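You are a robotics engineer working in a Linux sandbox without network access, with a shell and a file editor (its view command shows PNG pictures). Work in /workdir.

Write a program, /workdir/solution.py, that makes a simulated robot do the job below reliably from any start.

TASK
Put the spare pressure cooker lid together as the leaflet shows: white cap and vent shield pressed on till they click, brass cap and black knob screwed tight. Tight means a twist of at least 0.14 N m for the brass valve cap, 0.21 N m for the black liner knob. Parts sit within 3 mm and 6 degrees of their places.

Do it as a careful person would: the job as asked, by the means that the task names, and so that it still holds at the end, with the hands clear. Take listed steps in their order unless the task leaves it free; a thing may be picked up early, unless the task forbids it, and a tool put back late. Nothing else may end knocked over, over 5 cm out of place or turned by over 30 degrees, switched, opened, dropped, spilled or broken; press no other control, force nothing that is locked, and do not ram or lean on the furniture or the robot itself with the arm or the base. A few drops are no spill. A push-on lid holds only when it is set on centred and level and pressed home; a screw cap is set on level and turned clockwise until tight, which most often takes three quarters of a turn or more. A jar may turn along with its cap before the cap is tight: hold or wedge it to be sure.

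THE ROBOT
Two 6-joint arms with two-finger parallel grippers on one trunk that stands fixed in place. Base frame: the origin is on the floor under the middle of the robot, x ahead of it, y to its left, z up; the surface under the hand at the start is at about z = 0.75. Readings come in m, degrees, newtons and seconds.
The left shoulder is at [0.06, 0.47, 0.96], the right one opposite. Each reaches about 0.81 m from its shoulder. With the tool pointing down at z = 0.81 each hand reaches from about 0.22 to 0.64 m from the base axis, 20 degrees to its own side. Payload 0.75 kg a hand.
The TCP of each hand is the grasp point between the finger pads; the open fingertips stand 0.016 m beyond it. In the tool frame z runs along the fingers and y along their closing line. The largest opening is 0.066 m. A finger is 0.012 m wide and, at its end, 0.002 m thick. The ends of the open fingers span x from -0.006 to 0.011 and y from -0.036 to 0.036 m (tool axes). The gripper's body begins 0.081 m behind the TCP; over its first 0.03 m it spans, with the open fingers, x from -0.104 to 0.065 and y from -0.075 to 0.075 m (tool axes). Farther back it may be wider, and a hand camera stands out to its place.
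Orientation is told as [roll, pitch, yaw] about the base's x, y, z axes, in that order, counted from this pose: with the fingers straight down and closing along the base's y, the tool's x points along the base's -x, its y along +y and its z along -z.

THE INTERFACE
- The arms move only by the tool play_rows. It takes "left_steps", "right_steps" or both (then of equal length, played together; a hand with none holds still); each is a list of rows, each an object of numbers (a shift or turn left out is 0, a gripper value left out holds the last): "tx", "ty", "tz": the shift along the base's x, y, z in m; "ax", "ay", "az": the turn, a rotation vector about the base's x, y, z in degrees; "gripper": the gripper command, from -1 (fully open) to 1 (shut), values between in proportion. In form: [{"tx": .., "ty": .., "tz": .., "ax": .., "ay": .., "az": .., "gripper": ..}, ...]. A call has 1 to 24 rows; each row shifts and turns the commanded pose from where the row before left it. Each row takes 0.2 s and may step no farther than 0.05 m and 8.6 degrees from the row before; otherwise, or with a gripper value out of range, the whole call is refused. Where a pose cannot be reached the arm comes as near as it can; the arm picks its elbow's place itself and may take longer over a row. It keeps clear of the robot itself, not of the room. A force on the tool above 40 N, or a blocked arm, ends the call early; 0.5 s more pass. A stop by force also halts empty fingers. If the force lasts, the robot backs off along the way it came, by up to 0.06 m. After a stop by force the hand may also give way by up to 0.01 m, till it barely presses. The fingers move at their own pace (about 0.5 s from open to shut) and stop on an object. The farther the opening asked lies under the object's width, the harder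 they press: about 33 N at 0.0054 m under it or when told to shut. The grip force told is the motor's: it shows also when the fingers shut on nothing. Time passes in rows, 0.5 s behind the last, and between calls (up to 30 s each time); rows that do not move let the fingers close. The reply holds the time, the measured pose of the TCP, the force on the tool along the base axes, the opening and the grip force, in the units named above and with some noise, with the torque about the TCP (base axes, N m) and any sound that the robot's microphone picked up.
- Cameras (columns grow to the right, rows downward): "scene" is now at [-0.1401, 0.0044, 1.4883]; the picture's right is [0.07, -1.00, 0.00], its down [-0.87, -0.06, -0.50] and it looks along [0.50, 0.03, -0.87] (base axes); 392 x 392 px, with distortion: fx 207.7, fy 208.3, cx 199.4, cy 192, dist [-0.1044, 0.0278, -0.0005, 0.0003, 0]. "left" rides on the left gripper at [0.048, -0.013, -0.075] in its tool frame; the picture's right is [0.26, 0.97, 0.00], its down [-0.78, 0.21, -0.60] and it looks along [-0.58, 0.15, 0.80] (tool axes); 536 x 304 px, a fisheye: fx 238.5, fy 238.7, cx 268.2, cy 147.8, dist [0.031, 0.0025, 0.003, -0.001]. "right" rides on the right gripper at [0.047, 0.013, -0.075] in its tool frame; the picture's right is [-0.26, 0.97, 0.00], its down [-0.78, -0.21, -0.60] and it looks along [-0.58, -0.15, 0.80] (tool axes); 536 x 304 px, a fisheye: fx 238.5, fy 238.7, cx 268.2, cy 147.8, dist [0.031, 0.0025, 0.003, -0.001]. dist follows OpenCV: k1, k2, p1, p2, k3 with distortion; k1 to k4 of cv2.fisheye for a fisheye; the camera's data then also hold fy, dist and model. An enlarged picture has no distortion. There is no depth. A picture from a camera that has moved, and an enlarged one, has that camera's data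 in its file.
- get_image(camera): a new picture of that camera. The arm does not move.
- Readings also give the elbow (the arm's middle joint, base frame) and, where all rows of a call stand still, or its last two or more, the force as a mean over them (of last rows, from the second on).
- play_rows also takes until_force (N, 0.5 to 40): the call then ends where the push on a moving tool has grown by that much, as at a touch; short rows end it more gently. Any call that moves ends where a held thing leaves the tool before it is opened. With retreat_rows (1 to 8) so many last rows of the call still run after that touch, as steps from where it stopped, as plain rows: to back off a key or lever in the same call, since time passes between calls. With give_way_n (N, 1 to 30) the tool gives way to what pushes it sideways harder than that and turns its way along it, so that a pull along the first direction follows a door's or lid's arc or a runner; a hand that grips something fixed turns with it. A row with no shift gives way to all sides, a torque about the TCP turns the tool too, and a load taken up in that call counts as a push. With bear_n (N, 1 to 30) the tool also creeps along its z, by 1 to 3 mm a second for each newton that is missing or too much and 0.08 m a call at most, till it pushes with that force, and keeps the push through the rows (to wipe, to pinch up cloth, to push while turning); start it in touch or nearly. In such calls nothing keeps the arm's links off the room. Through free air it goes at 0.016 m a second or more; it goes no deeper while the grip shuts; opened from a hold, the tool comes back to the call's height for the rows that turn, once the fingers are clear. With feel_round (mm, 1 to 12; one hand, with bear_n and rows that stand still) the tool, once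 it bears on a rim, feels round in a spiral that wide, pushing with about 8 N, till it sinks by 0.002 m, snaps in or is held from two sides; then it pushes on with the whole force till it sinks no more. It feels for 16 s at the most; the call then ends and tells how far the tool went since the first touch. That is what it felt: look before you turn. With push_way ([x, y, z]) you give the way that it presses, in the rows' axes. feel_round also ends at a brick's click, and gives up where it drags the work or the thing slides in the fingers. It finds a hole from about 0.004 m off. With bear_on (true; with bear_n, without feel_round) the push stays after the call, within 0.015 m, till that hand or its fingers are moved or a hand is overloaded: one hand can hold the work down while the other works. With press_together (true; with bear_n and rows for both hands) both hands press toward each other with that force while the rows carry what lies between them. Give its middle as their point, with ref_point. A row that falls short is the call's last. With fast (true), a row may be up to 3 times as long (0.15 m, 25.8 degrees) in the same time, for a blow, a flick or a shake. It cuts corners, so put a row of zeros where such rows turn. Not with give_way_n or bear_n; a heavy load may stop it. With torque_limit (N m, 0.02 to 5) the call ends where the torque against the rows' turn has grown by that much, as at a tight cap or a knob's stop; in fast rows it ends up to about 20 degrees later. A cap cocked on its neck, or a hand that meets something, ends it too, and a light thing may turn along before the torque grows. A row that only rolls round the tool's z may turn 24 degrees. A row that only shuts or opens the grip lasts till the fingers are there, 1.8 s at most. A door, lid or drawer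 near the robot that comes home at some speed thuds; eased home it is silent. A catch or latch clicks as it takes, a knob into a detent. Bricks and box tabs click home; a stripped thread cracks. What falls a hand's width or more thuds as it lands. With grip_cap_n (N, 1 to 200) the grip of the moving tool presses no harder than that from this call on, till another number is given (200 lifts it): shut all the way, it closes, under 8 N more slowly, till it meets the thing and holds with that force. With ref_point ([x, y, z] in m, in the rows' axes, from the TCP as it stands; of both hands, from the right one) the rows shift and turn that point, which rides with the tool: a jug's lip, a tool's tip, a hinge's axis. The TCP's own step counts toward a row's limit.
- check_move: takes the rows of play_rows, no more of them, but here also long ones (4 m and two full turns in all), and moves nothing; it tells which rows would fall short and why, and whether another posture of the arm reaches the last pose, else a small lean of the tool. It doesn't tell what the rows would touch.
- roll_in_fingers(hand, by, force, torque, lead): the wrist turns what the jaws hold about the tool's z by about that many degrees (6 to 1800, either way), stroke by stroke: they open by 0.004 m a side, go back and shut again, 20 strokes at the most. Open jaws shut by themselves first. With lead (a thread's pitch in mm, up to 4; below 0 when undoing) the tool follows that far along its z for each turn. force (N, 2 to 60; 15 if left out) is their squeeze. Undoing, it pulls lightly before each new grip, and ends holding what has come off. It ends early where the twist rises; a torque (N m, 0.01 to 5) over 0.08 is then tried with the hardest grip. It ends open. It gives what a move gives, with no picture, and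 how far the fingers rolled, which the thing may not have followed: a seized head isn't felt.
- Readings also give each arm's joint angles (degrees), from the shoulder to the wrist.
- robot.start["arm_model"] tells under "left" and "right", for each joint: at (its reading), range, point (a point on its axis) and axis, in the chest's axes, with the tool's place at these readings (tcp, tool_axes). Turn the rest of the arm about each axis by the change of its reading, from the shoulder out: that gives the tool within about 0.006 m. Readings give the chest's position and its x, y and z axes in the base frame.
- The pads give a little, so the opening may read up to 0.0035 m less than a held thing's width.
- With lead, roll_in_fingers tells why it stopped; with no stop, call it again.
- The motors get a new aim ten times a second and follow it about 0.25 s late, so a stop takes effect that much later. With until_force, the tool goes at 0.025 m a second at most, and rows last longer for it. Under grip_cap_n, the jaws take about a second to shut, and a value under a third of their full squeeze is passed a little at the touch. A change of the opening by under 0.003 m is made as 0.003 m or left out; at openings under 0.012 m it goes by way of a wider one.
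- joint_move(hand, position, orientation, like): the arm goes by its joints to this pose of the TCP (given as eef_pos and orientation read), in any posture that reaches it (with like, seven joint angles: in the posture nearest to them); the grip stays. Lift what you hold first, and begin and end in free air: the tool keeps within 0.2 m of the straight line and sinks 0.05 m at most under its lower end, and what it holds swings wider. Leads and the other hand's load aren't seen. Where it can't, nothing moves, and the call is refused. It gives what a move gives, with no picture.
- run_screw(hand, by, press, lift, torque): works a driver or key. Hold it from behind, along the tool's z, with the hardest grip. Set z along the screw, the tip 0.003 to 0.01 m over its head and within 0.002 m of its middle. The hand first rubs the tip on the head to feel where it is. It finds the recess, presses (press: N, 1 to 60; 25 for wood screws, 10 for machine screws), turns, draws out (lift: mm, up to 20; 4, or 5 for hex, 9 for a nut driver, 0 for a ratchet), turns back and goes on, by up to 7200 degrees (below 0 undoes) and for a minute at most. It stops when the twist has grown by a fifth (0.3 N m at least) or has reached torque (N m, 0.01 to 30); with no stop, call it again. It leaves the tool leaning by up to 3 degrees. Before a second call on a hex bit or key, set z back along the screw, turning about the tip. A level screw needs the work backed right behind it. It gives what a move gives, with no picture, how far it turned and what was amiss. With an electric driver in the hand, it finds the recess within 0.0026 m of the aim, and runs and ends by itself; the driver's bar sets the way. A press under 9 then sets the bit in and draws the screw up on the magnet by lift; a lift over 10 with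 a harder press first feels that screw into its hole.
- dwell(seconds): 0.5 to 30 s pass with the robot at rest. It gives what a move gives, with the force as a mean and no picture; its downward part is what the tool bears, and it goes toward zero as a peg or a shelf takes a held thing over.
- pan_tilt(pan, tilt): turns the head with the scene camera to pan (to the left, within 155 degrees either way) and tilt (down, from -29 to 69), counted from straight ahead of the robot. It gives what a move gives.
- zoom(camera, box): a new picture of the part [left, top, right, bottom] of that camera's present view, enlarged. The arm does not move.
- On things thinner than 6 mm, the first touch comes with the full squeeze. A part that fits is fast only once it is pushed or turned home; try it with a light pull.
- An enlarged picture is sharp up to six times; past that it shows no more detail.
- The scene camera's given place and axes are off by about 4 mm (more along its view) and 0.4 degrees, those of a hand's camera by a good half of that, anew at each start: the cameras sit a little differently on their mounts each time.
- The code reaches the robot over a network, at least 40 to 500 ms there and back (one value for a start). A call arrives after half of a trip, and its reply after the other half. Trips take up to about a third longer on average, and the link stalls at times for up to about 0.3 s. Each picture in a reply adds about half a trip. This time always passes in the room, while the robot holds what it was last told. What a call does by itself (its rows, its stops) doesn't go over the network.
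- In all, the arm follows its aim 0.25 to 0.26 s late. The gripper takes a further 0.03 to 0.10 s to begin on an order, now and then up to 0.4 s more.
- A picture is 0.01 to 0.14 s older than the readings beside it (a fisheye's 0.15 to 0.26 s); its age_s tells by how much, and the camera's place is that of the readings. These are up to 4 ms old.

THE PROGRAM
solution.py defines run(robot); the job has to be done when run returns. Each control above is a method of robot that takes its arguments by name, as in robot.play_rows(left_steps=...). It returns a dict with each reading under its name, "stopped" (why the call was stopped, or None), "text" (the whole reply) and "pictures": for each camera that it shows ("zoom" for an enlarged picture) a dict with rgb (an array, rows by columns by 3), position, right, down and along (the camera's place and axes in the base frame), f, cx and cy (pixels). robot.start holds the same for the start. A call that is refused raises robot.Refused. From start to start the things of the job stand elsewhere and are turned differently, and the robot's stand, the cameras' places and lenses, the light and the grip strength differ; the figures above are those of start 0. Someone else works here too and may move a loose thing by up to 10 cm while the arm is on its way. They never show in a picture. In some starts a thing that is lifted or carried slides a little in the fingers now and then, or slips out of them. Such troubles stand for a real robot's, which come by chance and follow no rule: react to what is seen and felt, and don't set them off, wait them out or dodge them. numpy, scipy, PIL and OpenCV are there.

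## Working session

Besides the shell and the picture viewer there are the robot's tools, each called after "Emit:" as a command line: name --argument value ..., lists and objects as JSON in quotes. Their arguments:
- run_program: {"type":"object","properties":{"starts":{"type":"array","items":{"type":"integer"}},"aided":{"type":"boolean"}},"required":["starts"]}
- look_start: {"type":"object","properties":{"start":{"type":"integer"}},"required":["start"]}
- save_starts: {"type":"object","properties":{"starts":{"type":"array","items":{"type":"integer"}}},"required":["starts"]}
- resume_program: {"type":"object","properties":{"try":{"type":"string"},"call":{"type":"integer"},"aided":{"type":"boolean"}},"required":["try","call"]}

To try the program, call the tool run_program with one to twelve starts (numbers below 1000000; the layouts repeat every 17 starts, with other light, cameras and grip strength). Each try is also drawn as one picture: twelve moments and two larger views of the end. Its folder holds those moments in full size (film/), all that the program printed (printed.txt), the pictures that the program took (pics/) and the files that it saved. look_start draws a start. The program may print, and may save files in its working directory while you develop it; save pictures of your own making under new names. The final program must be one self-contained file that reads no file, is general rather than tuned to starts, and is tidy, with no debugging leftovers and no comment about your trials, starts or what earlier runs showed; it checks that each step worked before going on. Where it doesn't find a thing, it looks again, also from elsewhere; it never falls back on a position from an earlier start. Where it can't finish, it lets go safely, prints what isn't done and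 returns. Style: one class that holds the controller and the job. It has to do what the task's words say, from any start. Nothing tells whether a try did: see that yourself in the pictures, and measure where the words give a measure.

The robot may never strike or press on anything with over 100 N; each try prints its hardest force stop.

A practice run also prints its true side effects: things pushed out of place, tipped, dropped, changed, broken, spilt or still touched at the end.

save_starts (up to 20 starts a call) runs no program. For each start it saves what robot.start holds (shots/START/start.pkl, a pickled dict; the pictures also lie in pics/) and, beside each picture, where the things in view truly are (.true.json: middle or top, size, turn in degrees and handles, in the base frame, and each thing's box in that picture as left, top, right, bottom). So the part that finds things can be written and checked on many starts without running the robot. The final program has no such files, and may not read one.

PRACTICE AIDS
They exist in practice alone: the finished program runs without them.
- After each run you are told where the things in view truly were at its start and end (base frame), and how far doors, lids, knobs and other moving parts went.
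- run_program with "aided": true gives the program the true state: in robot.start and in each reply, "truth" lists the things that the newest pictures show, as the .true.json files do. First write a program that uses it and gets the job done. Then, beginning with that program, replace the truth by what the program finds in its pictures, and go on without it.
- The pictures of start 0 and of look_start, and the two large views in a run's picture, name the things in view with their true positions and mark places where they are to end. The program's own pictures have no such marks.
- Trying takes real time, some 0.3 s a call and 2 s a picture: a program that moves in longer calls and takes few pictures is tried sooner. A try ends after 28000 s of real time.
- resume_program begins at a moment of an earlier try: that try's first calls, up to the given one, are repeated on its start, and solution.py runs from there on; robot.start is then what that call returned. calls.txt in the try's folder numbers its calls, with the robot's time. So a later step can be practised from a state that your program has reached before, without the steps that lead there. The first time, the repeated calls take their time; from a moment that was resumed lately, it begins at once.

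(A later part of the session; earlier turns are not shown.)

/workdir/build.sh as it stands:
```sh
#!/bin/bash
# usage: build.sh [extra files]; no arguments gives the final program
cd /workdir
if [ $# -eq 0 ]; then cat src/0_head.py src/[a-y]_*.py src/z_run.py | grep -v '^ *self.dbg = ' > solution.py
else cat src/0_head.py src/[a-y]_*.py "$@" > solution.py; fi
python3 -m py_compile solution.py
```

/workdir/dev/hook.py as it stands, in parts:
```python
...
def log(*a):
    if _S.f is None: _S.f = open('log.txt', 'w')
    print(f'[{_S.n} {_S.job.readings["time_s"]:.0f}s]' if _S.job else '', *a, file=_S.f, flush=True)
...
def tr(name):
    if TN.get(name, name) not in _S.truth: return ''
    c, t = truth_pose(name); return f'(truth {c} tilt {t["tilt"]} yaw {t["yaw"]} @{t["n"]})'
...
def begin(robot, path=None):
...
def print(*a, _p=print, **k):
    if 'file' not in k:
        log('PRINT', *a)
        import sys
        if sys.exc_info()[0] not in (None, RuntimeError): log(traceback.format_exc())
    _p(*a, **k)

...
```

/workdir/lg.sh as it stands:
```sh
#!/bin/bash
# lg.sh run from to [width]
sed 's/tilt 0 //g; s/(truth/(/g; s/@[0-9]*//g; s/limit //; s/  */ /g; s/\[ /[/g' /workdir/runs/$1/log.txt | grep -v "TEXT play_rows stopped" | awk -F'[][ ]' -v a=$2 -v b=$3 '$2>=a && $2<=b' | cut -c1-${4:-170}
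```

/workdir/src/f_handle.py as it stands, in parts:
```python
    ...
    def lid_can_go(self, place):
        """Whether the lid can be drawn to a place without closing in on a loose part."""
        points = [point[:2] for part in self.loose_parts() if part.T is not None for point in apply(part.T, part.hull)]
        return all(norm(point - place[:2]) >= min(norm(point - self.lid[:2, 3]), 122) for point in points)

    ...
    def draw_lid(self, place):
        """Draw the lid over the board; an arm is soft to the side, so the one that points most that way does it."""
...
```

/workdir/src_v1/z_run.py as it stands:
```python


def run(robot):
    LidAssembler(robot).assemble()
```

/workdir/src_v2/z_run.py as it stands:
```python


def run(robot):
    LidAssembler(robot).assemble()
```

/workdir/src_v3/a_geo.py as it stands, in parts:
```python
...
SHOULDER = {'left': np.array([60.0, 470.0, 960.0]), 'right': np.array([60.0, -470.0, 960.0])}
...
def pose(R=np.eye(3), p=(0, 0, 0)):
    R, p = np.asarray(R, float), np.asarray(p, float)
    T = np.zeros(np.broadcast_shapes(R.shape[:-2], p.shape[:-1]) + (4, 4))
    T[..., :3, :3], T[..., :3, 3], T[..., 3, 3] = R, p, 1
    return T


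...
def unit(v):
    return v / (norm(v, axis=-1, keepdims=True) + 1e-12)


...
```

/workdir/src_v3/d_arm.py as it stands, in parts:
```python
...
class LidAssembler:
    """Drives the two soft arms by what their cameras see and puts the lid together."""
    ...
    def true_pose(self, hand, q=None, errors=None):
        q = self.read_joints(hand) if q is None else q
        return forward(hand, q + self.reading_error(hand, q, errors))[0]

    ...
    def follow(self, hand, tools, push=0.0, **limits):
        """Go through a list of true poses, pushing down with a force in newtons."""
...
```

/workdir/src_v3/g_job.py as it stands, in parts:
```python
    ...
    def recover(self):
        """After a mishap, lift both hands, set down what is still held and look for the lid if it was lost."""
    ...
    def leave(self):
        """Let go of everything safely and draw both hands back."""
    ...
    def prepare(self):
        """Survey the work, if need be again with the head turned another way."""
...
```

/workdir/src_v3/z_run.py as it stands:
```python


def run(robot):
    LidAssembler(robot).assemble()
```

```bash
cd /workdir; for s in 2011 2012 2013 2014; do echo == $s; ./lg.sh 057_start$s 0 999 150 | grep "lead\|MISS\|PRINT\|DRAW \[" | sed 's/ M \[[^]]*\]//; s/lean.*->/->/' | head -50; done
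```

```text
== 2011
[22 18s] leads [('red float', [(0.77, array([410., -43., 774.]))]), ('white cap', [(0.72, array([512., -165., 806.])), (0.6, array([522., -164., 772.]
[88 217s] DRAW [534.6 -71.6 796. ] -> [519.9 -108.8 796. ]
[98 238s] lead right [5.7 -7.9 -0.3 -0.3 -0. -0.5] F [11.4 12.9 -5.7] ( [518. -99. 797.] yaw -89.0 )
[99 240s] lead right [2.2 -1.9 -0.4 -0. -0.3 -0.2] F [-1.1 0.6 -7.1] ( [527. -113. 797.] yaw -90.0 )
[100 242s] lead right [-3.4 7.1 -0.2 0.2 -0.3 1.1] F [-2.9 -4.6 5.7] ( [529. -116. 797.] yaw -90.0 )
[101 245s] lead right [-9.3 15.1 -0. 0.6 -0.4 1.9] F [-11.4 -12.6 5.2] ( [529. -115. 797.] yaw -90.0 )
[106 251s] MISS [5.3 -7.1 0.1]
[106 251s] DRAW [525.2 -115.8 796.1] -> [534.6 -71.6 796. ]
[117 270s] lead right [-12.9 18.3 0.9 0.5 -0.2 2.4] F [-3.7 -7.8 5.1] ( [550. -90. 797.] yaw -85.0 )
[118 274s] lead right [-19.5 21.5 0.8 0.4 0. 2.9] F [-9.5 -13.9 1.6] ( [545. -77. 798.] yaw -83.0 )
[119 276s] lead right [-18.5 19.9 0.8 0.1 0.4 2.8] F [16.9 7.7 -3.3] ( [537. -71. 798.] yaw -83.0 )
[124 282s] MISS [-1.5 -0. 0.1]
[124 282s] DRAW [533.1 -71.6 796.1] -> [540.7 -111.1 796. ]
[135 302s] lead right [10.9 -14.7 -0.2 -0.1 -0.3 -1.8] F [6.1 7. -5. ] ( [533. -95. 797.] yaw -76.0 )
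[136 305s] lead right [1.2 -0.7 -0.3 0. -0.1 0.1] F [0.7 1.4 -6. ] ( [554. -124. 798.] yaw -78.0 )
[137 308s] lead right [-8.7 11.9 0.1 0.2 0. 1.3] F [2.7 -2.8 10.5] ( [554. -124. 797.] yaw -78.0 )
[138 311s] lead right [-18.3 24.2 -0.3 0.4 0.2 2.9] F [10.6 -0.2 -3.9] ( [554. -124. 798.] yaw -78.0 )
[143 317s] MISS [-1.3 1. 0.3]
[143 317s] DRAW [539.4 -110.1 796.3] -> [534.6 -71.6 796. ]
[154 337s] lead right [-15.3 23.4 0.4 0.8 -0.1 2.4] F [-10.9 -14.3 4.3] ( [553. -96. 797.] yaw -73.0 )
[155 340s] lead right [-17.7 23.6 0.7 0.6 -0.1 3. ] F [-3.6 -9.7 5.4] ( [545. -80. 797.] yaw -71.0 )
[156 342s] lead right [-24.8 30.4 0.8 0.6 0.3 3.6] F [8.5 -4.3 9.8] ( [545. -80. 797.] yaw -71.0 )
[157 345s] lead right [-31.8 37.1 0.7 0.4 0.5 4.7] F [-0.9 -12.4 5.1] ( [545. -80. 798.] yaw -71.0 )
[162 352s] MISS [6.6 -8.5 0.2]
[162 352s] DRAW [541.2 -80.1 796.2] -> [574.5 -74.3 796. ]
[172 370s] lead right [7.6 -6. 1.2 0.1 -0.7 -0.6] F [-18.8 -12.4 4.4] ( [570. -68. 797.] yaw -68.0 )
[173 372s] lead right [10.1 -13.7 1. -0.6 -0.4 -0.8] F [-2.3 2.4 5.3] ( [575. -67. 797.] yaw -69.0 )
[174 374s] lead right [13.4 -19.1 0.7 -0.5 -0.1 -1.4] F [12.7 14.9 -3.3] ( [574. -69. 797.] yaw -68.0 )
[175 376s] lead right [0.3 0. 0.3 0. -0.1 0.1] F [3.2 1.5 -7.1] ( [591. -93. 798.] yaw -69.0 )
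[180 383s] MISS [13.3 -20.1 0.1]
[180 383s] DRAW [587.9 -94.4 796.1] -> [534.6 -71.6 796. ]
[190 402s] lead right [-9.1 13.2 -0.1 0.2 0.1 1.9] F [7.8 3.7 -5.6] ( [547. -85. 798.] yaw -74.0 )
[191 405s] lead right [-15. 22.1 0.2 0.3 -0.2 3. ] F [-10.5 -14.7 4.1] ( [544. -80. 797.] yaw -73.0 )
[192 407s] lead right [-16.7 21.8 0.3 0.2 0.1 2.9] F [-3.9 -10.1 2.8] ( [540. -72. 797.] yaw -72.0 )
[197 413s] MISS [1.9 -0.6 -0.2]
[197 413s] DRAW [536.6 -72.2 795.8] -> [569.8 -52.4 796. ]
[209 435s] lead right [3.6 -0.5 0.9 0.4 -0.7 0.3] F [-11.5 -8.3 5.2] ( [568. -53. 797.] yaw -70.0 )
[210 436s] lead right [5.5 -2.2 0.8 0.4 -0.8 -0. ] F [-18.6 -14.1 4. ] ( [570. -51. 797.] yaw -70.0 )
[215 442s] MISS [-3.6 0.2 -0.4]
[215 442s] DRAW [566.2 -52.2 795.6] -> [534.6 -71.6 796. ]
[224 459s] lead right [-3.5 3.1 -0.2 -0.5 0. 0.9] F [14.3 10.8 -4.6] ( [541. -74. 797.] yaw -69.0 )
[225 461s] lead right [-5.7 6.3 -0. -0.2 -0. 1. ] F [-0.9 -2.5 1.8] ( [541. -74. 797.] yaw -69.0 )
[226 462s] lead right [-8. 9.6 0.1 -0.2 0. 1.6] F [-4.8 -7.9 2.9] ( [541. -74. 797.] yaw -69.0 )
[227 464s] lead right [-10.4 12.7 0.1 -0. 0.1 1.8] F [-3.7 -6.4 3. ] ( [541. -74. 797.] yaw -69.0 )
[232 470s] MISS [2.8 -3.3 0.1]
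[232 470s] DRAW [537.4 -74.9 796.1] -> [546.7 -109.7 796. ]
[247 496s] lead right [13.6 -18.3 -0.2 -0.4 -0.1 -1.9] F [7.1 9.7 -6.1] ( [537. -91. 797.] yaw -67.0 )
[248 500s] lead right [11.6 -15.3 -0.1 -0.4 -0.3 -1.4] F [-6. 0. 2.7] ( [551. -110. 797.] yaw -68.0 )
[253 506s] MISS [0.3 -0.5 0.3]
[253 506s] DRAW [547. -110.2 796.3] -> [534.6 -71.6 796. ]
== 2012
[26 18s] leads [('red float', [(0.65, array([398., 223., 774.]))]), ('white cap', [(0.63, array([398., -78., 757.])), (0.57, array([515., -172., 772.]
[93 212s] DRAW [535.7 -71.8 796. ] -> [572.3 -55.6 796. ]
[106 241s] lead right [7.4 -4.4 1.1 0.1 -0.1 -0.3] F [-7.6 -5.3 4.6] ( [566. -49. 797.] yaw -90.0 )
[107 243s] lead right [10.5 -10.1 1.2 -0.1 -0.2 -0.9] F [-7.2 -3.4 4.5] ( [570. -48. 797.] yaw -91.0 )
[108 245s] lead right [13.6 -15.2 1.1 -0.3 -0.2 -1.6] F [3.7 7. -5.2] ( [570. -48. 797.] yaw -91.0 )
[109 247s] lead right [15.4 -19.7 0.8 -0.2 -0.1 -2.3] F [9.1 16. -4.9] ( [571. -48. 798.] yaw -92.0 )
[114 252s] MISS [-3.8 3.7 0.8]
[114 252s] DRAW [568.5 -52. 796.8] -> [535.7 -71.8 796. ]
[127 273s] lead right [-1.6 1.6 -0.3 -0. 0. 0.1] F [7.8 7.7 -6.6] ( [540. -70. 797.] yaw -94.0 )
[132 279s] MISS [3.1 0.1 1.5]
[132 279s] DRAW [538.8 -71.8 797.5] -> [565.2 -44.8 796. ]
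[142 296s] lead right [0.2 3.2 0.7 0.3 -0.3 0.4] F [-7.6 -6.1 3.3] ( [566. -46. 797.] yaw -94.0 )
[143 297s] lead right [-0.2 4.6 0.5 0.3 -0.5 0.7] F [-12.1 -14.2 4.1] ( [567. -45. 797.] yaw -95.0 )
[148 304s] MISS [0.2 -1.9 1.4]
[148 304s] DRAW [565.4 -46.7 797.4] -> [535.7 -71.8 796. ]
[158 322s] lead right [-0.3 -1.8 -0.2 -0.3 0.3 -0.1] F [14.6 12.5 -4.7] ( [538. -67. 798.] yaw -94.0 )
[159 324s] lead right [0.5 -3. -0.3 -0.2 0.3 0.2] F [14.8 12.7 -5.2] ( [537. -68. 797.] yaw -94.0 )
[164 329s] MISS [-1. 1.9 0.8]
[164 329s] DRAW [534.6 -70. 796.8] -> [575.2 -77.8 796. ]
[174 348s] lead right [13.4 -16.5 0.3 -0.3 -0.2 -1.8] F [-9.9 -3.5 0.8] ( [564. -60. 797.] yaw -99.0 )
[175 352s] lead right [24.9 -32.2 0.7 -0.4 -0.3 -3.3] F [-5.3 4.7 6.4] ( [564. -60. 797.] yaw -99.0 )
[176 355s] lead right [6. -8.2 0.4 -0.2 -0.4 -1. ] F [6.5 7.3 -6.8] ( [596. -100. 798.] yaw -103.0 )
[177 358s] lead right [1.4 0.8 -0.9 -0.3 -0.6 0.4] F [1.1 0.5 -6.6] ( [588. -93. 799.] tilt 1 yaw -103.0 )
[182 364s] MISS [9.8 -15.9 1.3]
[182 364s] DRAW [585. -93.7 797.3] -> [535.7 -71.8 796. ]
[194 386s] lead right [-11.7 13.2 -0.4 0.3 0.3 1.4] F [6.4 3.2 -6.9] ( [549. -83. 797.] yaw -99.0 )
[195 389s] lead right [-13.9 15.5 -0.2 0.2 0.3 1.6] F [6.8 1.7 -5.3] ( [539. -72. 797.] yaw -98.0 )
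[196 390s] lead right [-14.9 16.7 -0.1 0.2 0.4 2.1] F [10.7 3.5 -4.6] ( [538. -72. 797.] yaw -98.0 )
[201 396s] MISS [0.1 -1.3 0.8]
[201 396s] DRAW [535.8 -73.1 796.8] -> [526. -33. 796.]
[214 424s] lead left [9.4 9.3 -0.5 0.2 0.1 0.9] F [7.3 -10.3 -6.9] ( [519. -41. 797.] yaw -103.0 )
[215 427s] lead left [18.1 16.9 -0.5 0.3 0. 2. ] F [-11.2 4.3 1.7] ( [519. -40. 797.] yaw -103.0 )
[216 429s] lead left [25.9 24.6 -0.5 0.2 -0.1 3. ] F [-14.3 4.9 5.1] ( [520. -40. 797.] yaw -103.0 )
[217 432s] lead left [17.2 17.7 -0.3 0.5 0. 2.2] F [-9.1 2.1 5.9] ( [537. -24. 797.] yaw -102.0 )
[222 437s] MISS [9.7 5.9 0.6]
[222 437s] DRAW [535.7 -27.1 796.6] -> [535.7 -71.8 796. ]
[236 466s] lead right [12.8 -14.7 -0.1 -0.2 -0.1 -1.5] F [8.4 10.3 -4.8] ( [525. -54. 797.] yaw -99.0 )
[237 469s] lead right [19.9 -23.4 -0.1 -0.3 -0.3 -2.9] F [-10.5 -1.1 2.3] ( [530. -61. 798.] yaw -99.0 )
[238 472s] lead right [14.6 -17.9 -0. -0.3 -0.3 -2.1] F [-8.5 -0.7 2.8] ( [543. -75. 797.] yaw -100.0 )
[239 474s] lead right [9.2 -12. -0.2 -0.4 0. -1.4] F [12.2 10.9 -4.3] ( [543. -75. 797.] yaw -100.0 )
[244 479s] MISS [4.3 -4.4 1.2]
[244 479s] DRAW [540. -76.2 797.2] -> [564. -43.6 796. ]
[255 498s] lead right [-0.8 7.1 1.1 0.4 -0.5 0.7] F [-11. -8.8 4. ] ( [567. -51. 797.] yaw -101.0 )
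[256 500s] lead right [-3.8 11.1 1. 0.5 -0.3 1. ] F [-6.7 -8. 4.7] ( [570. -48. 797.] yaw -101.0 )
[257 502s] lead right [-4.9 11.6 0.9 0.4 -0.5 1.2] F [1.5 -1.6 -5.2] ( [568. -45. 797.] yaw -101.0 )
[262 508s] MISS [-0.6 -2.8 1.3]
[262 508s] DRAW [563.4 -46.4 797.3] -> [535.7 -71.8 796. ]
[272 527s] lead right [1.8 -4.2 -0. -0.1 0.2 -0.7] F [12.3 14. -5.3] ( [538. -67. 797.] yaw -94.0 )
[273 529s] lead right [4.8 -7.3 -0.4 0. 0.3 -1.3] F [9.5 11.9 -4.3] ( [537. -67. 798.] yaw -94.0 )
[274 530s] lead right [7.6 -10.2 -0.1 -0. 0.1 -1.4] F [4.9 9.1 -4.1] ( [537. -68. 797.] yaw -94.0 )
== 2013
[22 18s] leads [('red float', [(0.66, array([478., 32., 774.]))]), ('white cap', [(0.59, array([515., -265., 772.])), (0.59, array([342., -117., 760.]
[83 174s] DRAW [539.8 -167.5 796. ] -> [513.7 -137.1 796. ]
[94 194s] lead right [-8.8 11.3 -0. 0.1 0.4 0.9] F [10.3 3.5 -5.8] ( [521. -151. 798.] yaw -89.0 )
[95 197s] lead right [-10.2 12.6 0. 0.1 0.3 1.3] F [12.3 6.5 -6. ] ( [513. -141. 797.] yaw -87.0 )
[100 203s] MISS [0.7 -0.7 0.4]
[100 203s] DRAW [514.4 -137.7 796.4] -> [539.8 -167.5 796. ]
[114 226s] lead right [19. -25.1 0.5 -0.2 -0.6 -2.1] F [-16. -4.3 3.9] ( [520. -147. 797.] yaw -87.0 )
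[115 230s] lead right [9.9 -16.7 0. -0.4 -0.4 -1. ] F [-8.7 -0.5 3. ] ( [541. -171. 797.] yaw -91.0 )
[116 231s] lead right [7.9 -16. 0.1 -0.5 -0.3 -1.2] F [4.9 6.9 -6.3] ( [541. -172. 797.] yaw -91.0 )
[117 232s] lead right [5.5 -13.4 0.1 -0.5 -0.1 -0.6] F [11.7 10.7 -5.7] ( [542. -174. 797.] yaw -92.0 )
[122 238s] MISS [4.4 -3.9 0.4]
[122 238s] DRAW [544.2 -171.4 796.4] -> [506.8 -190.2 796. ]
[137 262s] lead right [-2.7 1.3 -0.3 -0.3 0. 0.4] F [10.8 8.7 -0.3] ( [506. -194. 797.] yaw -90.0 )
[138 264s] lead right [-3.5 2.5 -0.1 -0.4 0. 0.6] F [12.6 7.3 0.4] ( [505. -194. 797.] yaw -90.0 )
[143 269s] MISS [1.7 -2. 0.5]
[143 269s] DRAW [508.5 -192.1 796.5] -> [539.8 -167.5 796. ]
[153 286s] lead right [0.5 6.3 0.4 0.2 -0.7 1. ] F [-14.2 -10.5 5. ] ( [535. -176. 797.] yaw -87.0 )
[154 288s] lead right [-2.8 9.9 0.4 0.3 -0.5 1.8] F [-12.3 -9.9 4.3] ( [538. -174. 797.] yaw -86.0 )
[155 290s] lead right [-5.6 12.9 0.5 0.4 -0.2 1.9] F [-0.5 -2.9 6.6] ( [539. -173. 797.] yaw -86.0 )
[156 291s] lead right [-8.2 15.7 0.3 0.4 -0.2 2. ] F [-6.3 -8.9 3.6] ( [539. -173. 797.] yaw -86.0 )
[161 297s] MISS [1.9 -3.4 0.3]
[161 297s] DRAW [541.7 -170.9 796.3] -> [578.4 -178. 796. ]
[172 315s] lead right [8.7 -12.6 0.6 -0.2 -0.6 -0.7] F [-16.4 -7.1 2.6] ( [567. -168. 797.] yaw -83.0 )
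[173 317s] lead right [1.4 -0.6 0.4 -0.1 -0.4 0.2] F [-0.2 0.8 -7. ] ( [582. -192. 798.] yaw -85.0 )
[174 320s] lead right [0.4 0.6 0.2 0.1 -0.3 0.2] F [1.3 -0.3 -7.2] ( [575. -181. 798.] yaw -85.0 )
[179 326s] MISS [-0.9 -0.4 0.4]
[179 326s] DRAW [577.5 -178.4 796.4] -> [539.8 -167.5 796. ]
[191 345s] lead right [-12. 16.7 -0. 0. 0.1 2.5] F [8.9 1.3 -4.3] ( [548. -187. 798.] yaw -94.0 )
[192 348s] lead right [-0.6 2.5 -0.1 -0.1 -0.3 0.8] F [0.2 0.1 -6.2] ( [526. -156. 797.] yaw -93.0 )
[193 351s] lead right [10.2 -11.7 0.1 -0.3 -0.7 -1. ] F [-11.6 -4.8 5.9] ( [526. -156. 797.] yaw -93.0 )
[194 354s] lead right [16. -23.2 -0. -0.4 -0.8 -1.9] F [-16.2 -4.7 3.9] ( [531. -159. 797.] yaw -93.0 )
[199 360s] MISS [-5.7 11.4 0. ]
[199 360s] DRAW [534.1 -156.1 796. ] -> [510.2 -194.5 796. ]
[213 382s] lead right [4.4 -5.6 -0.2 -0.3 -0.1 -0.4] F [4.4 5.4 -6.7] ( [503. -192. 797.] yaw -93.0 )
[214 384s] lead right [8.5 -9.9 -0.3 -0.3 -0.2 -0.5] F [-9.7 -2.2 1.6] ( [503. -193. 797.] yaw -93.0 )
[215 386s] lead right [10.9 -13.4 -0. -0.2 -0.3 -0.9] F [-10.6 -1.2 2.6] ( [504. -193. 797.] yaw -94.0 )
[216 387s] lead right [13. -16.6 0. -0.2 -0.5 -1.7] F [-12.1 -0.8 3.9] ( [505. -193. 797.] yaw -94.0 )
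[221 393s] MISS [-2.6 3.8 0.3]
[221 393s] DRAW [507.6 -190.6 796.3] -> [539.8 -167.5 796. ]
[236 416s] lead right [-4.7 13.6 0.3 0.6 -0.2 1.3] F [-12.9 -12.9 4.4] ( [541. -183. 798.] yaw -74.0 )
[237 419s] lead right [-7.7 11. 0.3 0.1 0.3 1.7] F [-4.8 -7.1 2.6] ( [539. -168. 797.] yaw -73.0 )
[238 420s] lead right [-7.7 9.2 0.3 0.1 0.3 1.2] F [4.4 0.2 -6.9] ( [535. -168. 797.] yaw -73.0 )
[243 426s] MISS [-2. 1.8 0.5]
[243 426s] DRAW [537.7 -165.7 796.5] -> [518.4 -201.3 796. ]
[253 445s] lead right [2.5 -6.3 -0.3 -0.3 -0.2 -0.1] F [11.5 9. -6.3] ( [513. -197. 798.] yaw -76.0 )
[254 447s] lead right [6.8 -11. -0.2 -0.5 -0.2 -0.7] F [5.4 6.9 -6.2] ( [512. -200. 797.] yaw -75.0 )
[255 449s] lead right [10.5 -14.4 -0.1 -0.3 -0.6 -1.4] F [-10.5 -0.1 2.6] ( [512. -200. 798.] yaw -75.0 )
[256 450s] lead right [13.2 -17.1 0. -0.3 -0.9 -1.9] F [-15.1 -1.9 2.8] ( [512. -201. 798.] yaw -75.0 )
[261 456s] MISS [-4.6 4.6 0.7]
[261 456s] DRAW [513.8 -196.7 796.7] -> [539.8 -167.5 796. ]
== 2014
[22 16s] leads [('red float', [(0.79, array([330., 10., 762.]))]), ('white cap', [(0.6, array([389., -127., 769.])), (0.56, array([511., -171., 772.])
[88 205s] DRAW [538.4 -70.1 796. ] -> [513.5 -38.8 796. ]
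[99 225s] lead left [0.9 2. -0.1 0. 0.3 0.6] F [8.3 -9.3 0.8] ( [511. -41. 797.] yaw -90.0 )
[104 231s] MISS [-2.8 -2.1 0.3]
[104 231s] DRAW [510.7 -40.9 796.3] -> [538.4 -70.1 796. ]
[115 250s] lead left [1. -0.6 1.5 -0.5 -0.3 0.1] F [-7.9 9.5 3.3] ( [536. -67. 797.] yaw -91.0 )
[120 256s] MISS [-1.9 2.6 0.2]
[120 256s] DRAW [536.4 -67.5 796.2] -> [578.2 -73.8 796. ]
[132 284s] lead right [14. -15.1 1.3 -0.1 -0.3 -1.5] F [-9.2 -4.6 4.2] ( [561. -58. 797.] yaw -90.0 )
[133 287s] lead right [12.9 -18.6 1.7 -0.2 -0.3 -2.2] F [-9.4 -4.3 2. ] ( [576. -70. 798.] yaw -95.0 )
[134 289s] lead right [9.1 -13.1 1.6 -0.1 -0. -1.4] F [8.1 10.6 -6.8] ( [579. -79. 798.] yaw -96.0 )
[135 291s] lead right [5.8 -7.7 1.7 0. -0.2 -0.8] F [-11.4 -8.2 2.7] ( [579. -80. 797.] yaw -96.0 )
[140 297s] MISS [0.7 -5.2 -0.1]
[140 297s] DRAW [578.9 -79. 795.9] -> [538.4 -70.1 796. ]
[149 313s] lead right [-9.9 13.6 -0.2 0. 0.1 1.7] F [9.4 3.2 -5.7] ( [548. -84. 797.] yaw -94.0 )
[150 316s] lead right [-18.8 26. -0.1 0.4 -0.1 3.4] F [-8.2 -15.3 3.2] ( [548. -83. 797.] yaw -94.0 )
[151 319s] lead right [-14.7 19.6 -0.3 0.3 -0.1 2.5] F [-7.7 -12.7 4.4] ( [534. -64. 797.] yaw -92.0 )
[152 321s] lead right [-10.4 12.7 -0.3 0.1 0. 1.9] F [12. 8.4 -3.4] ( [534. -64. 797.] yaw -92.0 )
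[157 327s] MISS [-4.3 6.9 -0.4]
[157 327s] DRAW [534.1 -63.1 795.6] -> [578.4 -70.6 796. ]
[169 347s] lead right [13.4 -15.3 1.5 0.1 -0.2 -1.5] F [-12. -6.6 4.3] ( [562. -56. 797.] yaw -90.0 )
[170 350s] lead right [4.9 -6.7 1. -0.3 -0.2 -0.3] F [6.8 8.3 -5.3] ( [584. -79. 798.] yaw -95.0 )
[171 352s] lead right [-2.3 2.9 1.2 -0.1 -0.2 0.5] F [0.9 -0.5 -5.3] ( [583. -80. 797.] yaw -96.0 )
[172 355s] lead right [-9.3 12.3 1.2 0.1 -0.2 1.5] F [-10.6 -13. 2.2] ( [583. -80. 797.] yaw -96.0 )
[177 361s] MISS [4.6 -8.3 0.2]
[177 361s] DRAW [583. -78.9 796.2] -> [538.4 -70.1 796. ]
[188 380s] lead right [-11.1 13.7 -0.7 -0. 0.2 2.1] F [15.6 9.3 -5.8] ( [549. -85. 798.] yaw -95.0 )
[189 383s] lead right [-21. 27.9 -0.5 0.3 0.2 3.7] F [-1.7 -10.5 2.2] ( [548. -85. 798.] yaw -96.0 )
[190 386s] lead right [-19.9 23.5 -0.6 0.5 -0. 3.1] F [-7.2 -14.7 3.6] ( [537. -67. 798.] yaw -93.0 )
[191 387s] lead right [-14.5 14.7 -0.4 0. 0.2 1.9] F [15.1 10.9 -5.4] ( [533. -62. 798.] yaw -92.0 )
[196 394s] MISS [-5.3 8.4 -0.1]
[196 394s] DRAW [533.1 -61.7 795.9] -> [566.3 -41.5 796. ]
[205 409s] lead right [2.5 -1.6 0.8 0.1 -0.2 -0.1] F [-2. -0.2 1.6] ( [561. -41. 797.] yaw -93.0 )
[206 411s] lead right [5.3 -3.8 0.8 0.2 -0.5 -0.3] F [-6.8 -6. 0.4] ( [562. -40. 797.] yaw -93.0 )
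[207 412s] lead right [6.2 -5.7 0.9 -0.1 -0.2 -0.1] F [-5.8 -3.7 2.4] ( [563. -40. 797.] yaw -94.0 )
[208 414s] lead right [8.4 -8.8 0.8 0.1 -0.5 -0.8] F [3.9 7.5 -4.6] ( [563. -40. 797.] yaw -94.0 )
[213 420s] MISS [-4.1 2. 0. ]
[213 420s] DRAW [562.3 -39.5 796. ] -> [538.4 -70.1 796. ]
[222 435s] lead right [-0.1 -4.2 -0.3 -0.5 0. -0.1] F [9.1 10.1 -7.2] ( [539. -65. 797.] yaw -97.0 )
[223 436s] lead right [2.2 -5. -0.2 -0.5 -0.1 -0.2] F [5.8 6.9 -6.1] ( [536. -69. 797.] yaw -98.0 )
[224 438s] lead right [3.9 -6. -0.2 -0.4 -0.2 -0.3] F [6.1 7.1 -5.8] ( [536. -69. 797.] yaw -98.0 )
[225 439s] lead right [5.5 -7.1 -0.1 -0.4 -0.3 -0.6] F [4.6 8.3 -4.2] ( [536. -69. 797.] yaw -98.0 )
[230 446s] MISS [-2.2 1.5 -0.1]
[230 446s] DRAW [536.2 -68.6 795.9] -> [557.3 -105.4 796. ]
[241 465s] lead right [8.2 -10.1 0. -0.2 -0.1 -1. ] F [9.3 10.2 -5.1] ( [548. -95. 797.] yaw -97.0 )
[242 468s] lead right [9.5 -12.6 0.2 -0.3 -0.3 -1.5] F [-7.7 -0.9 1. ] ( [556. -104. 798.] yaw -98.0 )
[247 474s] MISS [-1.3 1.8 -0.2]
[247 474s] DRAW [556. -103.5 795.8] -> [538.4 -70.1 796. ]
[259 493s] lead right [-10.9 14.3 -0.1 0.2 0.1 1.2] F [-1.6 -5.4 2.4] ( [549. -85. 797.] yaw -96.0 )
[260 496s] lead right [-18.9 22.7 -0.1 0.3 0.1 3. ] F [-4.7 -10.4 2.1] ( [546. -79. 797.] yaw -96.0 )
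```

```bash
cd /workdir; cat > exp/draws3.py <<'E'
def _drag(self, hand, step):
    tool = self.true_pose(hand)
    shares = np.r_[0, 0, np.linspace(0, 1, int(norm(step) / 2) + 2)]
    self.follow(hand, pose(p=shares[:, None] * step) @ tool, -_S.lift)
    side = abs(np.cross(unit(tool[:3, 3] - SHOULDER[hand]), unit(step))[2])
    log('LIFT', _S.lift, hand, f'side {side:.2f} step {norm(step):.0f} rise {self.true_pose(hand)[2, 3] - tool[2, 3]:.1f} short', (tool[:3, 3] + step - self.true_pose(hand)[:3, 3])[:2].round(1), tr('spare cooker lid'))
LidAssembler.drag = _drag
def run(robot):
    j = begin(robot)
    j.prepare()
    random = np.random.default_rng(int(1e4 * robot.start['left_eef_pos'][0]))
    for k in range(12):
        _S.lift = (3, 5, 7)[k // 2 % 3]
        for a in random.uniform(0, 2 * np.pi, 8):
            place = j.lid_home + (38 * np.array([np.cos(a), np.sin(a), 0]) if k % 2 == 0 else 0)
            if j.lid_can_go(place):
                try: j.draw_lid(place)
                except RuntimeError as e: print('draw', e); j.recover()
                log('MISS', (j.lid[:3, 3] - place).round(1), tr('spare cooker lid'))
                break
    j.leave()
E
./build.sh dev/hook.py exp/draws3.py
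```

```text
(no output)
```

Emit:
run_program --starts '[2011,2012,2013,2014]' --aided true

```text
start 2011: the program ran to its end; ended at 551 s after 289 calls; force stops 0; side effects: none; picture: runs/058_start2011/film.png
truly, at the start (base frame, m): red float middle [0.405, -0.042, 0.774], turned -33.0 degrees; safety valve plunger middle [0.365, -0.082, 0.763], turned -84.0 degrees; blue sealing ring middle [0.588, 0.21, 0.772], turned -90.0 degrees; aluminum liner plate middle [0.619, -0.306, 0.771], turned -74.0 degrees; white float cap middle [0.413, 0.113, 0.769], turned -38.0 degrees; brass valve cap middle [0.426, -0.312, 0.776], turned -112.0 degrees; vent shield middle [0.394, -0.185, 0.774], turned 161.0 degrees; black liner knob middle [0.335, -0.202, 0.76], turned 153.0 degrees; spare cooker lid middle [0.538, -0.07, 0.797], turned -90.0 degrees; green prep board middle [0.563, -0.07, 0.762], turned -90.0 degrees
truly, at the end (base frame, m): safety valve plunger middle [0.365, -0.082, 0.763], turned -84.0 degrees; blue sealing ring middle [0.588, 0.21, 0.772], turned -90.0 degrees; aluminum liner plate middle [0.619, -0.306, 0.771], turned -74.0 degrees; white float cap middle [0.413, 0.113, 0.769], turned -38.0 degrees; brass valve cap middle [0.426, -0.312, 0.776], turned -112.0 degrees; vent shield middle [0.394, -0.185, 0.774], turned 161.0 degrees; black liner knob middle [0.335, -0.202, 0.76], turned 153.0 degrees; tray divider middle [0.373, 0.691, 0.788], turned -90.0 degrees; tray divider middle [0.338, 0.691, 0.788], turned -90.0 degrees; linen tray middle [0.583, 0.691, 0.775], turned -90.0 degrees

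start 2012: the program ran to its end; ended at 550 s after 295 calls; force stops 0; side effects: none; picture: runs/058_start2012/film.png
truly, at the start (base frame, m): red float middle [0.402, 0.234, 0.774], turned 127.0 degrees; safety valve plunger middle [0.5, -0.309, 0.775], turned 164.0 degrees; blue sealing ring middle [0.587, 0.192, 0.772], turned 91.0 degrees; aluminum liner plate middle [0.601, -0.456, 0.771], turned 33.0 degrees; white float cap middle [0.394, -0.069, 0.769], turned -85.0 degrees; brass valve cap middle [0.345, -0.295, 0.764], turned 18.0 degrees; vent shield middle [0.338, -0.092, 0.762], turned 48.0 degrees; black liner knob middle [0.496, -0.213, 0.772], turned 171.0 degrees; spare cooker lid middle [0.538, -0.07, 0.797], turned -90.0 degrees; green prep board middle [0.563, -0.07, 0.762], turned -90.0 degrees
truly, at the end (base frame, m): red float middle [0.402, 0.234, 0.774], turned 127.0 degrees; safety valve plunger middle [0.5, -0.309, 0.775], turned 164.0 degrees; blue sealing ring middle [0.587, 0.192, 0.772], turned 91.0 degrees; aluminum liner plate middle [0.601, -0.456, 0.771], turned 33.0 degrees; white float cap middle [0.394, -0.069, 0.769], turned -85.0 degrees; brass valve cap middle [0.345, -0.295, 0.764], turned 18.0 degrees; vent shield middle [0.338, -0.092, 0.762], turned 48.0 degrees; black liner knob middle [0.496, -0.213, 0.772], turned 171.0 degrees; tray divider middle [0.373, 0.691, 0.788], turned -90.0 degrees; tray divider middle [0.338, 0.691, 0.788], turned -90.0 degrees; linen tray middle [0.583, 0.691, 0.775], turned -90.0 degrees

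start 2013: the program ran to its end; ended at 465 s after 275 calls; force stops 0; side effects: none; picture: runs/058_start2013/film.png
truly, at the start (base frame, m): red float middle [0.479, 0.032, 0.774], turned -16.0 degrees; safety valve plunger middle [0.515, -0.011, 0.775], turned 35.0 degrees; blue sealing ring middle [0.611, 0.181, 0.772], turned 12.0 degrees; aluminum liner plate middle [0.628, -0.392, 0.771], turned -90.0 degrees; white float cap middle [0.345, -0.117, 0.76], turned -115.0 degrees; brass valve cap middle [0.4, -0.506, 0.776], turned 86.0 degrees; vent shield middle [0.353, -0.229, 0.762], turned -165.0 degrees; black liner knob middle [0.406, -0.366, 0.772], turned 168.0 degrees; spare cooker lid middle [0.538, -0.17, 0.797], turned -90.0 degrees; green prep board middle [0.563, -0.17, 0.762], turned -90.0 degrees
truly, at the end (base frame, m): red float middle [0.479, 0.032, 0.774], turned -16.0 degrees; safety valve plunger middle [0.515, -0.011, 0.775], turned 35.0 degrees; blue sealing ring middle [0.611, 0.181, 0.772], turned 12.0 degrees; aluminum liner plate middle [0.628, -0.392, 0.771], turned -90.0 degrees; white float cap middle [0.345, -0.117, 0.76], turned -115.0 degrees; brass valve cap middle [0.4, -0.506, 0.776], turned 86.0 degrees; vent shield middle [0.353, -0.229, 0.762], turned -165.0 degrees; black liner knob middle [0.406, -0.366, 0.772], turned 168.0 degrees; tray divider middle [0.373, 0.591, 0.788], turned -90.0 degrees; tray divider middle [0.338, 0.591, 0.788], turned -90.0 degrees; linen tray middle [0.583, 0.591, 0.775], turned -90.0 degrees

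start 2014: the program ran to its end; ended at 577 s after 311 calls; force stops 2, the hardest at 40 N; side effects: none; picture: runs/058_start2014/film.png
truly, at the start (base frame, m): red float middle [0.337, 0.018, 0.762], turned -12.0 degrees; safety valve plunger middle [0.359, -0.123, 0.763], turned 50.0 degrees; blue sealing ring middle [0.598, 0.185, 0.772], turned 165.0 degrees; aluminum liner plate middle [0.61, -0.441, 0.771], turned 142.0 degrees; white float cap middle [0.396, -0.119, 0.769], turned -134.0 degrees; brass valve cap middle [0.371, -0.3, 0.763], turned 86.0 degrees; vent shield middle [0.43, -0.23, 0.774], turned -128.0 degrees; black liner knob middle [0.367, -0.411, 0.76], turned 7.0 degrees; spare cooker lid middle [0.538, -0.07, 0.797], turned -90.0 degrees; green prep board middle [0.563, -0.07, 0.762], turned -90.0 degrees
truly, at the end (base frame, m): red float middle [0.337, 0.018, 0.762], turned -12.0 degrees; safety valve plunger middle [0.359, -0.123, 0.763], turned 50.0 degrees; blue sealing ring middle [0.598, 0.185, 0.772], turned 165.0 degrees; aluminum liner plate middle [0.61, -0.441, 0.771], turned 142.0 degrees; white float cap middle [0.396, -0.119, 0.769], turned -134.0 degrees; brass valve cap middle [0.371, -0.3, 0.763], turned 86.0 degrees; vent shield middle [0.43, -0.23, 0.774], turned -128.0 degrees; black liner knob middle [0.367, -0.411, 0.76], turned 7.0 degrees; tray divider middle [0.373, 0.691, 0.788], turned -90.0 degrees; tray divider middle [0.338, 0.691, 0.788], turned -90.0 degrees; linen tray middle [0.583, 0.691, 0.775], turned -90.0 degrees
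draw the left arm was stopped: stopped in row 6 (left hand): the force on the tool passed its limit at 40 N (the readings are from after the stop); the commanded pose is now the measured one
draw the left arm was stopped: stopped in row 6 (left hand): the force on the tool passed its limit at 40 N (the readings are from after the stop); the commanded pose is now the measured one
```

```bash
cd /workdir; for s in 2011 2012 2013 2014; do echo == $s; ./lg.sh 058_start$s 0 999 170 | grep "LIFT\|MISS\|PRINT" | sed 's/^\[[^]]*\] //' | paste - - ; done
```

```text
== 2011
LIFT 3 right side 0.46 step 38 rise 0.6 short [2.2 -6.1] ( [522. -99. 797.] yaw -91.0 )	MISS [-2. 6.8 0.1] ( [522. -99. 797.] yaw -91.0 )
LIFT 3 right side 0.36 step 33 rise -0.1 short [-1.8 5.1] ( [540. -76. 798.] yaw -94.0 )	MISS [1.3 -5.3 0.3] ( [540. -76. 797.] yaw -94.0 )
LIFT 5 right side 0.83 step 33 rise 0.8 short [0.6 -5.2] ( [544. -103. 798.] yaw -94.0 )	MISS [0.6 3.3 0.2] ( [545. -105. 797.] yaw -94.0 )
LIFT 5 right side 0.88 step 35 rise -0.1 short [-7.7 10. ] ( [546. -81. 797.] yaw -99.0 )	MISS [7.8 -10.3 0.1] ( [546. -81. 797.] yaw -99.0 )
LIFT 7 right side 0.41 step 31 rise 0.1 short [-0.4 -0.1] ( [577. -73. 798.] yaw -96.0 )	MISS [0.3 -0.9 -0.3] ( [577. -73. 797.] yaw -96.0 )
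LIFT 7 right side 0.67 step 38 rise 0.3 short [-13.7 8.7] ( [553. -78. 798.] yaw -99.0 )	MISS [13.3 -7.7 -0.2] ( [552. -79. 797.] yaw -100.0 )
LIFT 3 right side 0.23 step 33 rise -0.3 short [-1.2 3.1] ( [573. -56. 797.] yaw -101.0 )	MISS [1. -3.4 0.1] ( [573. -56. 797.] yaw -101.0 )
LIFT 3 right side 0.27 step 37 rise 0.3 short [-3.1 3.2] ( [542. -75. 797.] yaw -102.0 )	MISS [2.9 -4.8 0.1] ( [541. -75. 797.] yaw -102.0 )
LIFT 5 right side 0.89 step 33 rise 0.4 short [1.2 -3.3] ( [548. -103. 797.] yaw -102.0 )	MISS [-0.9 2. 0.1] ( [549. -105. 797.] yaw -102.0 )
LIFT 5 right side 0.92 step 36 rise -0.2 short [-5.5 7. ] ( [544. -78. 798.] yaw -95.0 )	MISS [5.4 -7.2 -0. ] ( [544. -78. 797.] yaw -95.0 )
LIFT 7 right side 0.56 step 43 rise 0.1 short [-3.7 0.6] ( [560. -37. 798.] yaw -95.0 )	MISS [4.4 -0.4 -0.8] ( [560. -37. 797.] yaw -95.0 )
LIFT 7 right side 0.29 step 40 rise 0.5 short [1.8 -10.2] ( [537. -60. 797.] yaw -88.0 )	MISS [-2.7 9.9 0.7] ( [536. -61. 797.] yaw -87.0 )
== 2012
LIFT 3 right side 0.27 step 38 rise -0.3 short [7.7 -7.1] ( [565. -48. 797.] yaw -97.0 )	MISS [-8. 7.5 0.7] ( [565. -48. 797.] yaw -97.0 )
LIFT 3 right side 0.02 step 35 rise 0.2 short [0.6 -5.3] ( [537. -66. 797.] yaw -92.0 )	MISS [-2.1 5.7 1.8] ( [537. -66. 797.] yaw -92.0 )
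LIFT 5 right side 0.12 step 36 rise 0.6 short [-2.5 3.7] ( [569. -50. 798.] tilt 1 yaw -84.0 )	MISS [4.4 -5.6 1.2] ( [570. -50. 797.] yaw -84.0 )
LIFT 5 right side 0.13 step 38 rise 0.1 short [-2.9 -1.4] ( [540. -68. 798.] yaw -85.0 )	MISS [1.4 1.8 0.7] ( [540. -69. 797.] yaw -85.0 )
LIFT 7 right side 0.77 step 37 rise 0.4 short [-1.7 -1.1] ( [578. -75. 798.] yaw -84.0 )	MISS [2.8 0.8 0.7] ( [578. -75. 797.] yaw -84.0 )
LIFT 7 right side 0.68 step 41 rise 0.1 short [-4.4 4.7] ( [542. -75. 798.] yaw -83.0 )	MISS [-0.3 -0.5 0.8] ( [537. -71. 797.] yaw -82.0 )
LIFT 3 left side 0.46 step 38 rise 0.5 short [5.3 7.6] ( [522. -41. 798.] yaw -84.0 )	MISS [-6. -7.9 0.7] ( [522. -41. 797.] yaw -84.0 )
LIFT 3 left side 0.25 step 33 rise -0.5 short [1.5 -0.9] ( [536. -69. 797.] yaw -77.0 )	MISS [-1.5 1.5 -0.2] ( [536. -69. 797.] yaw -77.0 )
LIFT 5 right side 0.03 step 38 rise 0.9 short [2.8 -4.7] ( [561. -39. 799.] tilt 1 yaw -87.0 )	MISS [-5.6 6. 1.4] ( [561. -38. 797.] yaw -87.0 )
LIFT 5 right side 0.27 step 39 rise 0.4 short [0.9 -4.5] ( [538. -66. 798.] yaw -81.0 )	MISS [-0.5 4.3 1.1] ( [538. -67. 797.] yaw -80.0 )
LIFT 7 right side 0.05 step 36 rise -0.2 short [-2. -1.2] ( [569. -44. 797.] yaw -80.0 )	MISS [3.6 1.3 1. ] ( [569. -44. 797.] yaw -80.0 )
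LIFT 7 right side 0.00 step 42 rise 0.4 short [-6.6 1.2] ( [544. -72. 797.] yaw -80.0 )	MISS [5.9 -2.1 1.3] ( [543. -72. 797.] yaw -80.0 )
== 2013
LIFT 3 right side 0.97 step 38 rise -0.3 short [-23.5 28.8] ( [537. -170. 798.] yaw -91.0 )	MISS [24.7 -28.4 0.4] ( [537. -170. 797.] yaw -91.0 )
LIFT 3 right side 0.80 step 0 rise -0.1 short [-0.2 -0.5] ( [537. -170. 797.] yaw -91.0 )	MISS [-1. 0.9 0.3] ( [537. -170. 797.] yaw -91.0 )
LIFT 5 right side 0.98 step 37 rise 0.7 short [-8.6 10.8] ( [527. -150. 798.] tilt 1 yaw -90.0 )	MISS [10.1 -12.3 0.3] ( [528. -150. 797.] yaw -90.0 )
LIFT 5 right side 0.96 step 22 rise -0.1 short [8.6 -20.9] ( [529. -149. 797.] yaw -90.0 )	MISS [-9.6 22. 0.6] ( [529. -149. 797.] yaw -90.0 )
LIFT 7 right side 0.91 step 56 rise 0.1 short [3.2 -8.6] ( [572. -173. 797.] yaw -90.0 )	MISS [-3. 7.9 0.3] ( [572. -173. 797.] yaw -90.0 )
LIFT 7 right side 0.54 step 34 rise 5.0 short [-3.5 1.1] ( [542. -172. 802.] yaw -90.0 )	MISS [1.6 -4.3 0.5] ( [539. -175. 797.] yaw -90.0 )
LIFT 3 right side 0.07 step 37 rise -0.1 short [-1.5 0.1] ( [511. -197. 797.] yaw -91.0 )	MISS [1.7 -1. 0.6] ( [511. -197. 797.] yaw -91.0 )
LIFT 3 right side 0.23 step 37 rise 0.2 short [-6.6 10.7] ( [543. -181. 798.] yaw -75.0 )	MISS [5.7 -11.2 0.4] ( [543. -181. 797.] yaw -75.0 )
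LIFT 5 right side 0.13 step 33 rise 0.3 short [-1.4 -1.7] ( [518. -201. 798.] yaw -75.0 )	MISS [-0.3 2.3 0.6] ( [517. -201. 797.] yaw -75.0 )
LIFT 5 right side 0.41 step 36 rise 0.2 short [-5.2 7.7] ( [543. -179. 798.] yaw -72.0 )	MISS [5.4 -9.3 0.5] ( [543. -179. 797.] yaw -72.0 )
LIFT 7 right side 0.30 step 33 rise 5.2 short [-3.4 -0.6] ( [525. -204. 803.] tilt 1 yaw -72.0 )	MISS [1.8 -1.4 0.6] ( [523. -206. 797.] yaw -72.0 )
LIFT 7 right side 0.60 step 39 rise 0.7 short [-1.6 0.8] ( [539. -171. 798.] tilt 1 yaw -69.0 )	MISS [1.6 -1.4 0.4] ( [539. -172. 797.] yaw -69.0 )
== 2014
LIFT 3 left side 0.05 step 38 rise 0.4 short [1.8 3.1] ( [513. -44. 798.] yaw -90.0 )	MISS [-2.8 -3.5 0.3] ( [512. -43. 797.] yaw -90.0 )
LIFT 3 left side 0.07 step 37 rise -0.4 short [1.3 0.4] ( [537. -69. 797.] yaw -90.0 )	MISS [-1.2 0.3 0.4] ( [537. -70. 797.] yaw -90.0 )
LIFT 5 right side 0.70 step 39 rise -0.2 short [4.6 -5.9] ( [571. -68. 797.] yaw -86.0 )	MISS [-4.9 6.3 -0.1] ( [571. -68. 797.] yaw -86.0 )
LIFT 5 right side 0.55 step 33 rise 0.3 short [-2.4 1.1] ( [541. -71. 798.] yaw -86.0 )	MISS [0.2 -1.5 -0.8] ( [540. -71. 797.] yaw -86.0 )
LIFT 7 right side 0.61 step 38 rise 0.3 short [-2.6 1.2] ( [581. -71. 798.] tilt 1 yaw -85.0 )	MISS [4.6 -0. 0. ] ( [581. -72. 797.] yaw -85.0 )
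LIFT 7 right side 0.61 step 43 rise 0.7 short [-7.9 5.2] ( [547. -76. 798.] yaw -96.0 )	MISS [5.2 -7.9 -0.8] ( [545. -77. 797.] yaw -97.0 )
LIFT 3 right side 0.34 step 41 rise -0.3 short [-4.6 3.4] ( [571. -45. 797.] yaw -98.0 )	MISS [5.6 -2.4 -0.5] ( [571. -45. 797.] yaw -98.0 )
LIFT 3 right side 0.03 step 41 rise 0.5 short [0.8 -2.7] ( [538. -67. 797.] yaw -93.0 )	MISS [-0.9 2.6 -0.1] ( [538. -67. 797.] yaw -93.0 )
LIFT 5 right side 0.96 step 41 rise 0.2 short [2.2 -6.3] ( [554. -97. 798.] yaw -94.0 )	MISS [-1. 4.4 -0.3] ( [555. -99. 797.] yaw -94.0 )
LIFT 5 right side 0.97 step 34 rise 0.2 short [-8.3 8.3] ( [546. -78. 797.] yaw -95.0 )	MISS [7.5 -8.7 -0.3] ( [546. -78. 797.] yaw -95.0 )
PRINT draw the left arm was stopped: stopped in row 6 (left hand): the force on the tool passed its at 40 N (the readings are from after the stop); the command	MISS [29.6 -40.7 -0.2] ( [548. -78. 797.] yaw -95.0 )
PRINT draw the left arm was stopped: stopped in row 6 (left hand): the force on the tool passed its at 40 N (the readings are from after the stop); the command	MISS [9.7 -9.2 -0.3] ( [548. -79. 797.] yaw -95.0 )
```

```bash
cd /workdir; ./lg.sh 058_start2014 0 999 210 | tail -42; ls runs/058_start2014/*.jpg | tail -12
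```

```text
[281 523s] lidfit 0.70 [-0.5 -0.16 -0.33 0.17 0.26 0.04]
[281 523s] MISS [29.6 -40.7 -0.2] ( [548. -78. 797.] yaw -95.0 )
[281 523s] DRAW [547.6 -78.7 795.8] lean 0.3 az -24 yaw -4.5 -> [538.4 -70.1 796. ]
[282 524s] TEXT play_rows stops so far: 1, the hardest at 40 N
[282 524s] fingers 23.9 -> 24.1 F 0.1
[283 530s] TEXT play_rows stops so far: 1, the hardest at 40 N
[284 530s] TEXT play_rows stops so far: 1, the hardest at 40 N
[285 536s] TEXT play_rows stops so far: 1, the hardest at 40 N
[286 538s] TEXT play_rows stops so far: 1, the hardest at 40 N
[287 538s] TEXT joint_move stops so far: 1, the hardest at 40 N
[288 538s] lidfit 0.59 [-0.01 -0.18 0.51 -0.29 -0.13 -0.22]
[289 540s] TEXT play_rows stops so far: 1, the hardest at 40 N
[290 540s] lidfit 0.58 [0.13 -0.24 -0.35 0.06 -0.1 0.13]
[291 542s] TEXT play_rows stops so far: 1, the hardest at 40 N
[291 542s] settle 1x 0.2 [0.2 0.1 -0. -0.2 0.3 0.1] 
[292 544s] TEXT play_rows stops so far: 1, the hardest at 40 N
[292 544s] settle 0x 0.8 [0.5 0.3 0.8 -0. 0.1 -0.1] 
[293 545s] TEXT play_rows stops so far: 1, the hardest at 40 N
[293 545s] fingers 0.0 -> 7.2 F 33.2
[294 547s] STOPPED play_rows stopped in row 6 (left hand): the force on the tool passed its at 40 N (the readings are from after the stop); the commanded pose is now the measured one
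[294 547s] TEXT play_rows stops so far: 2, the hardest at 40 N | stopped in row 6 (left hand): the force on the tool passed its at 40 N (the readings are from after the stop); the commanded pose is now the meas
[295 548s] TEXT joint_move stops so far: 2, the hardest at 40 N
[295 548s] PRINT draw the left arm was stopped: stopped in row 6 (left hand): the force on the tool passed its at 40 N (the readings are from after the stop); the commanded pose is now the measured one
[295 548s] RECOVER
[296 548s] TEXT joint_move stops so far: 2, the hardest at 40 N
[297 549s] TEXT play_rows stops so far: 2, the hardest at 40 N
[297 549s] fingers 23.9 -> 24.1 F 0.0
[297 549s] released
[298 552s] TEXT play_rows stops so far: 2, the hardest at 40 N
[299 552s] TEXT joint_move stops so far: 2, the hardest at 40 N
[300 558s] TEXT play_rows stops so far: 2, the hardest at 40 N
[301 560s] TEXT play_rows stops so far: 2, the hardest at 40 N
[304 566s] TEXT play_rows stops so far: 2, the hardest at 40 N
[305 567s] TEXT play_rows stops so far: 2, the hardest at 40 N
[306 567s] lidfit 0.69 [-0.43 -0.22 -0.39 0.17 0.27 0.01]
[306 567s] MISS [9.7 -9.2 -0.3] ( [548. -79. 797.] yaw -95.0 )
[306 567s] RECOVER
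[307 568s] TEXT joint_move stops so far: 2, the hardest at 40 N
[308 569s] TEXT joint_move stops so far: 2, the hardest at 40 N
[309 571s] TEXT play_rows stops so far: 2, the hardest at 40 N
[310 576s] TEXT play_rows stops so far: 2, the hardest at 40 N
[311 577s] TEXT play_rows stops so far: 2, the hardest at 40 N
runs/058_start2014/v0227_lid.jpg
runs/058_start2014/v0229_lid.jpg
runs/058_start2014/v0240_lid.jpg
runs/058_start2014/v0244_lid.jpg
runs/058_start2014/v0246_lid.jpg
runs/058_start2014/v0256_lid.jpg
runs/058_start2014/v0263_lid.jpg
runs/058_start2014/v0265_lid.jpg
runs/058_start2014/v0281_lid.jpg
runs/058_start2014/v0288_lid.jpg
runs/058_start2014/v0290_lid.jpg
runs/058_start2014/v0306_lid.jpg
```

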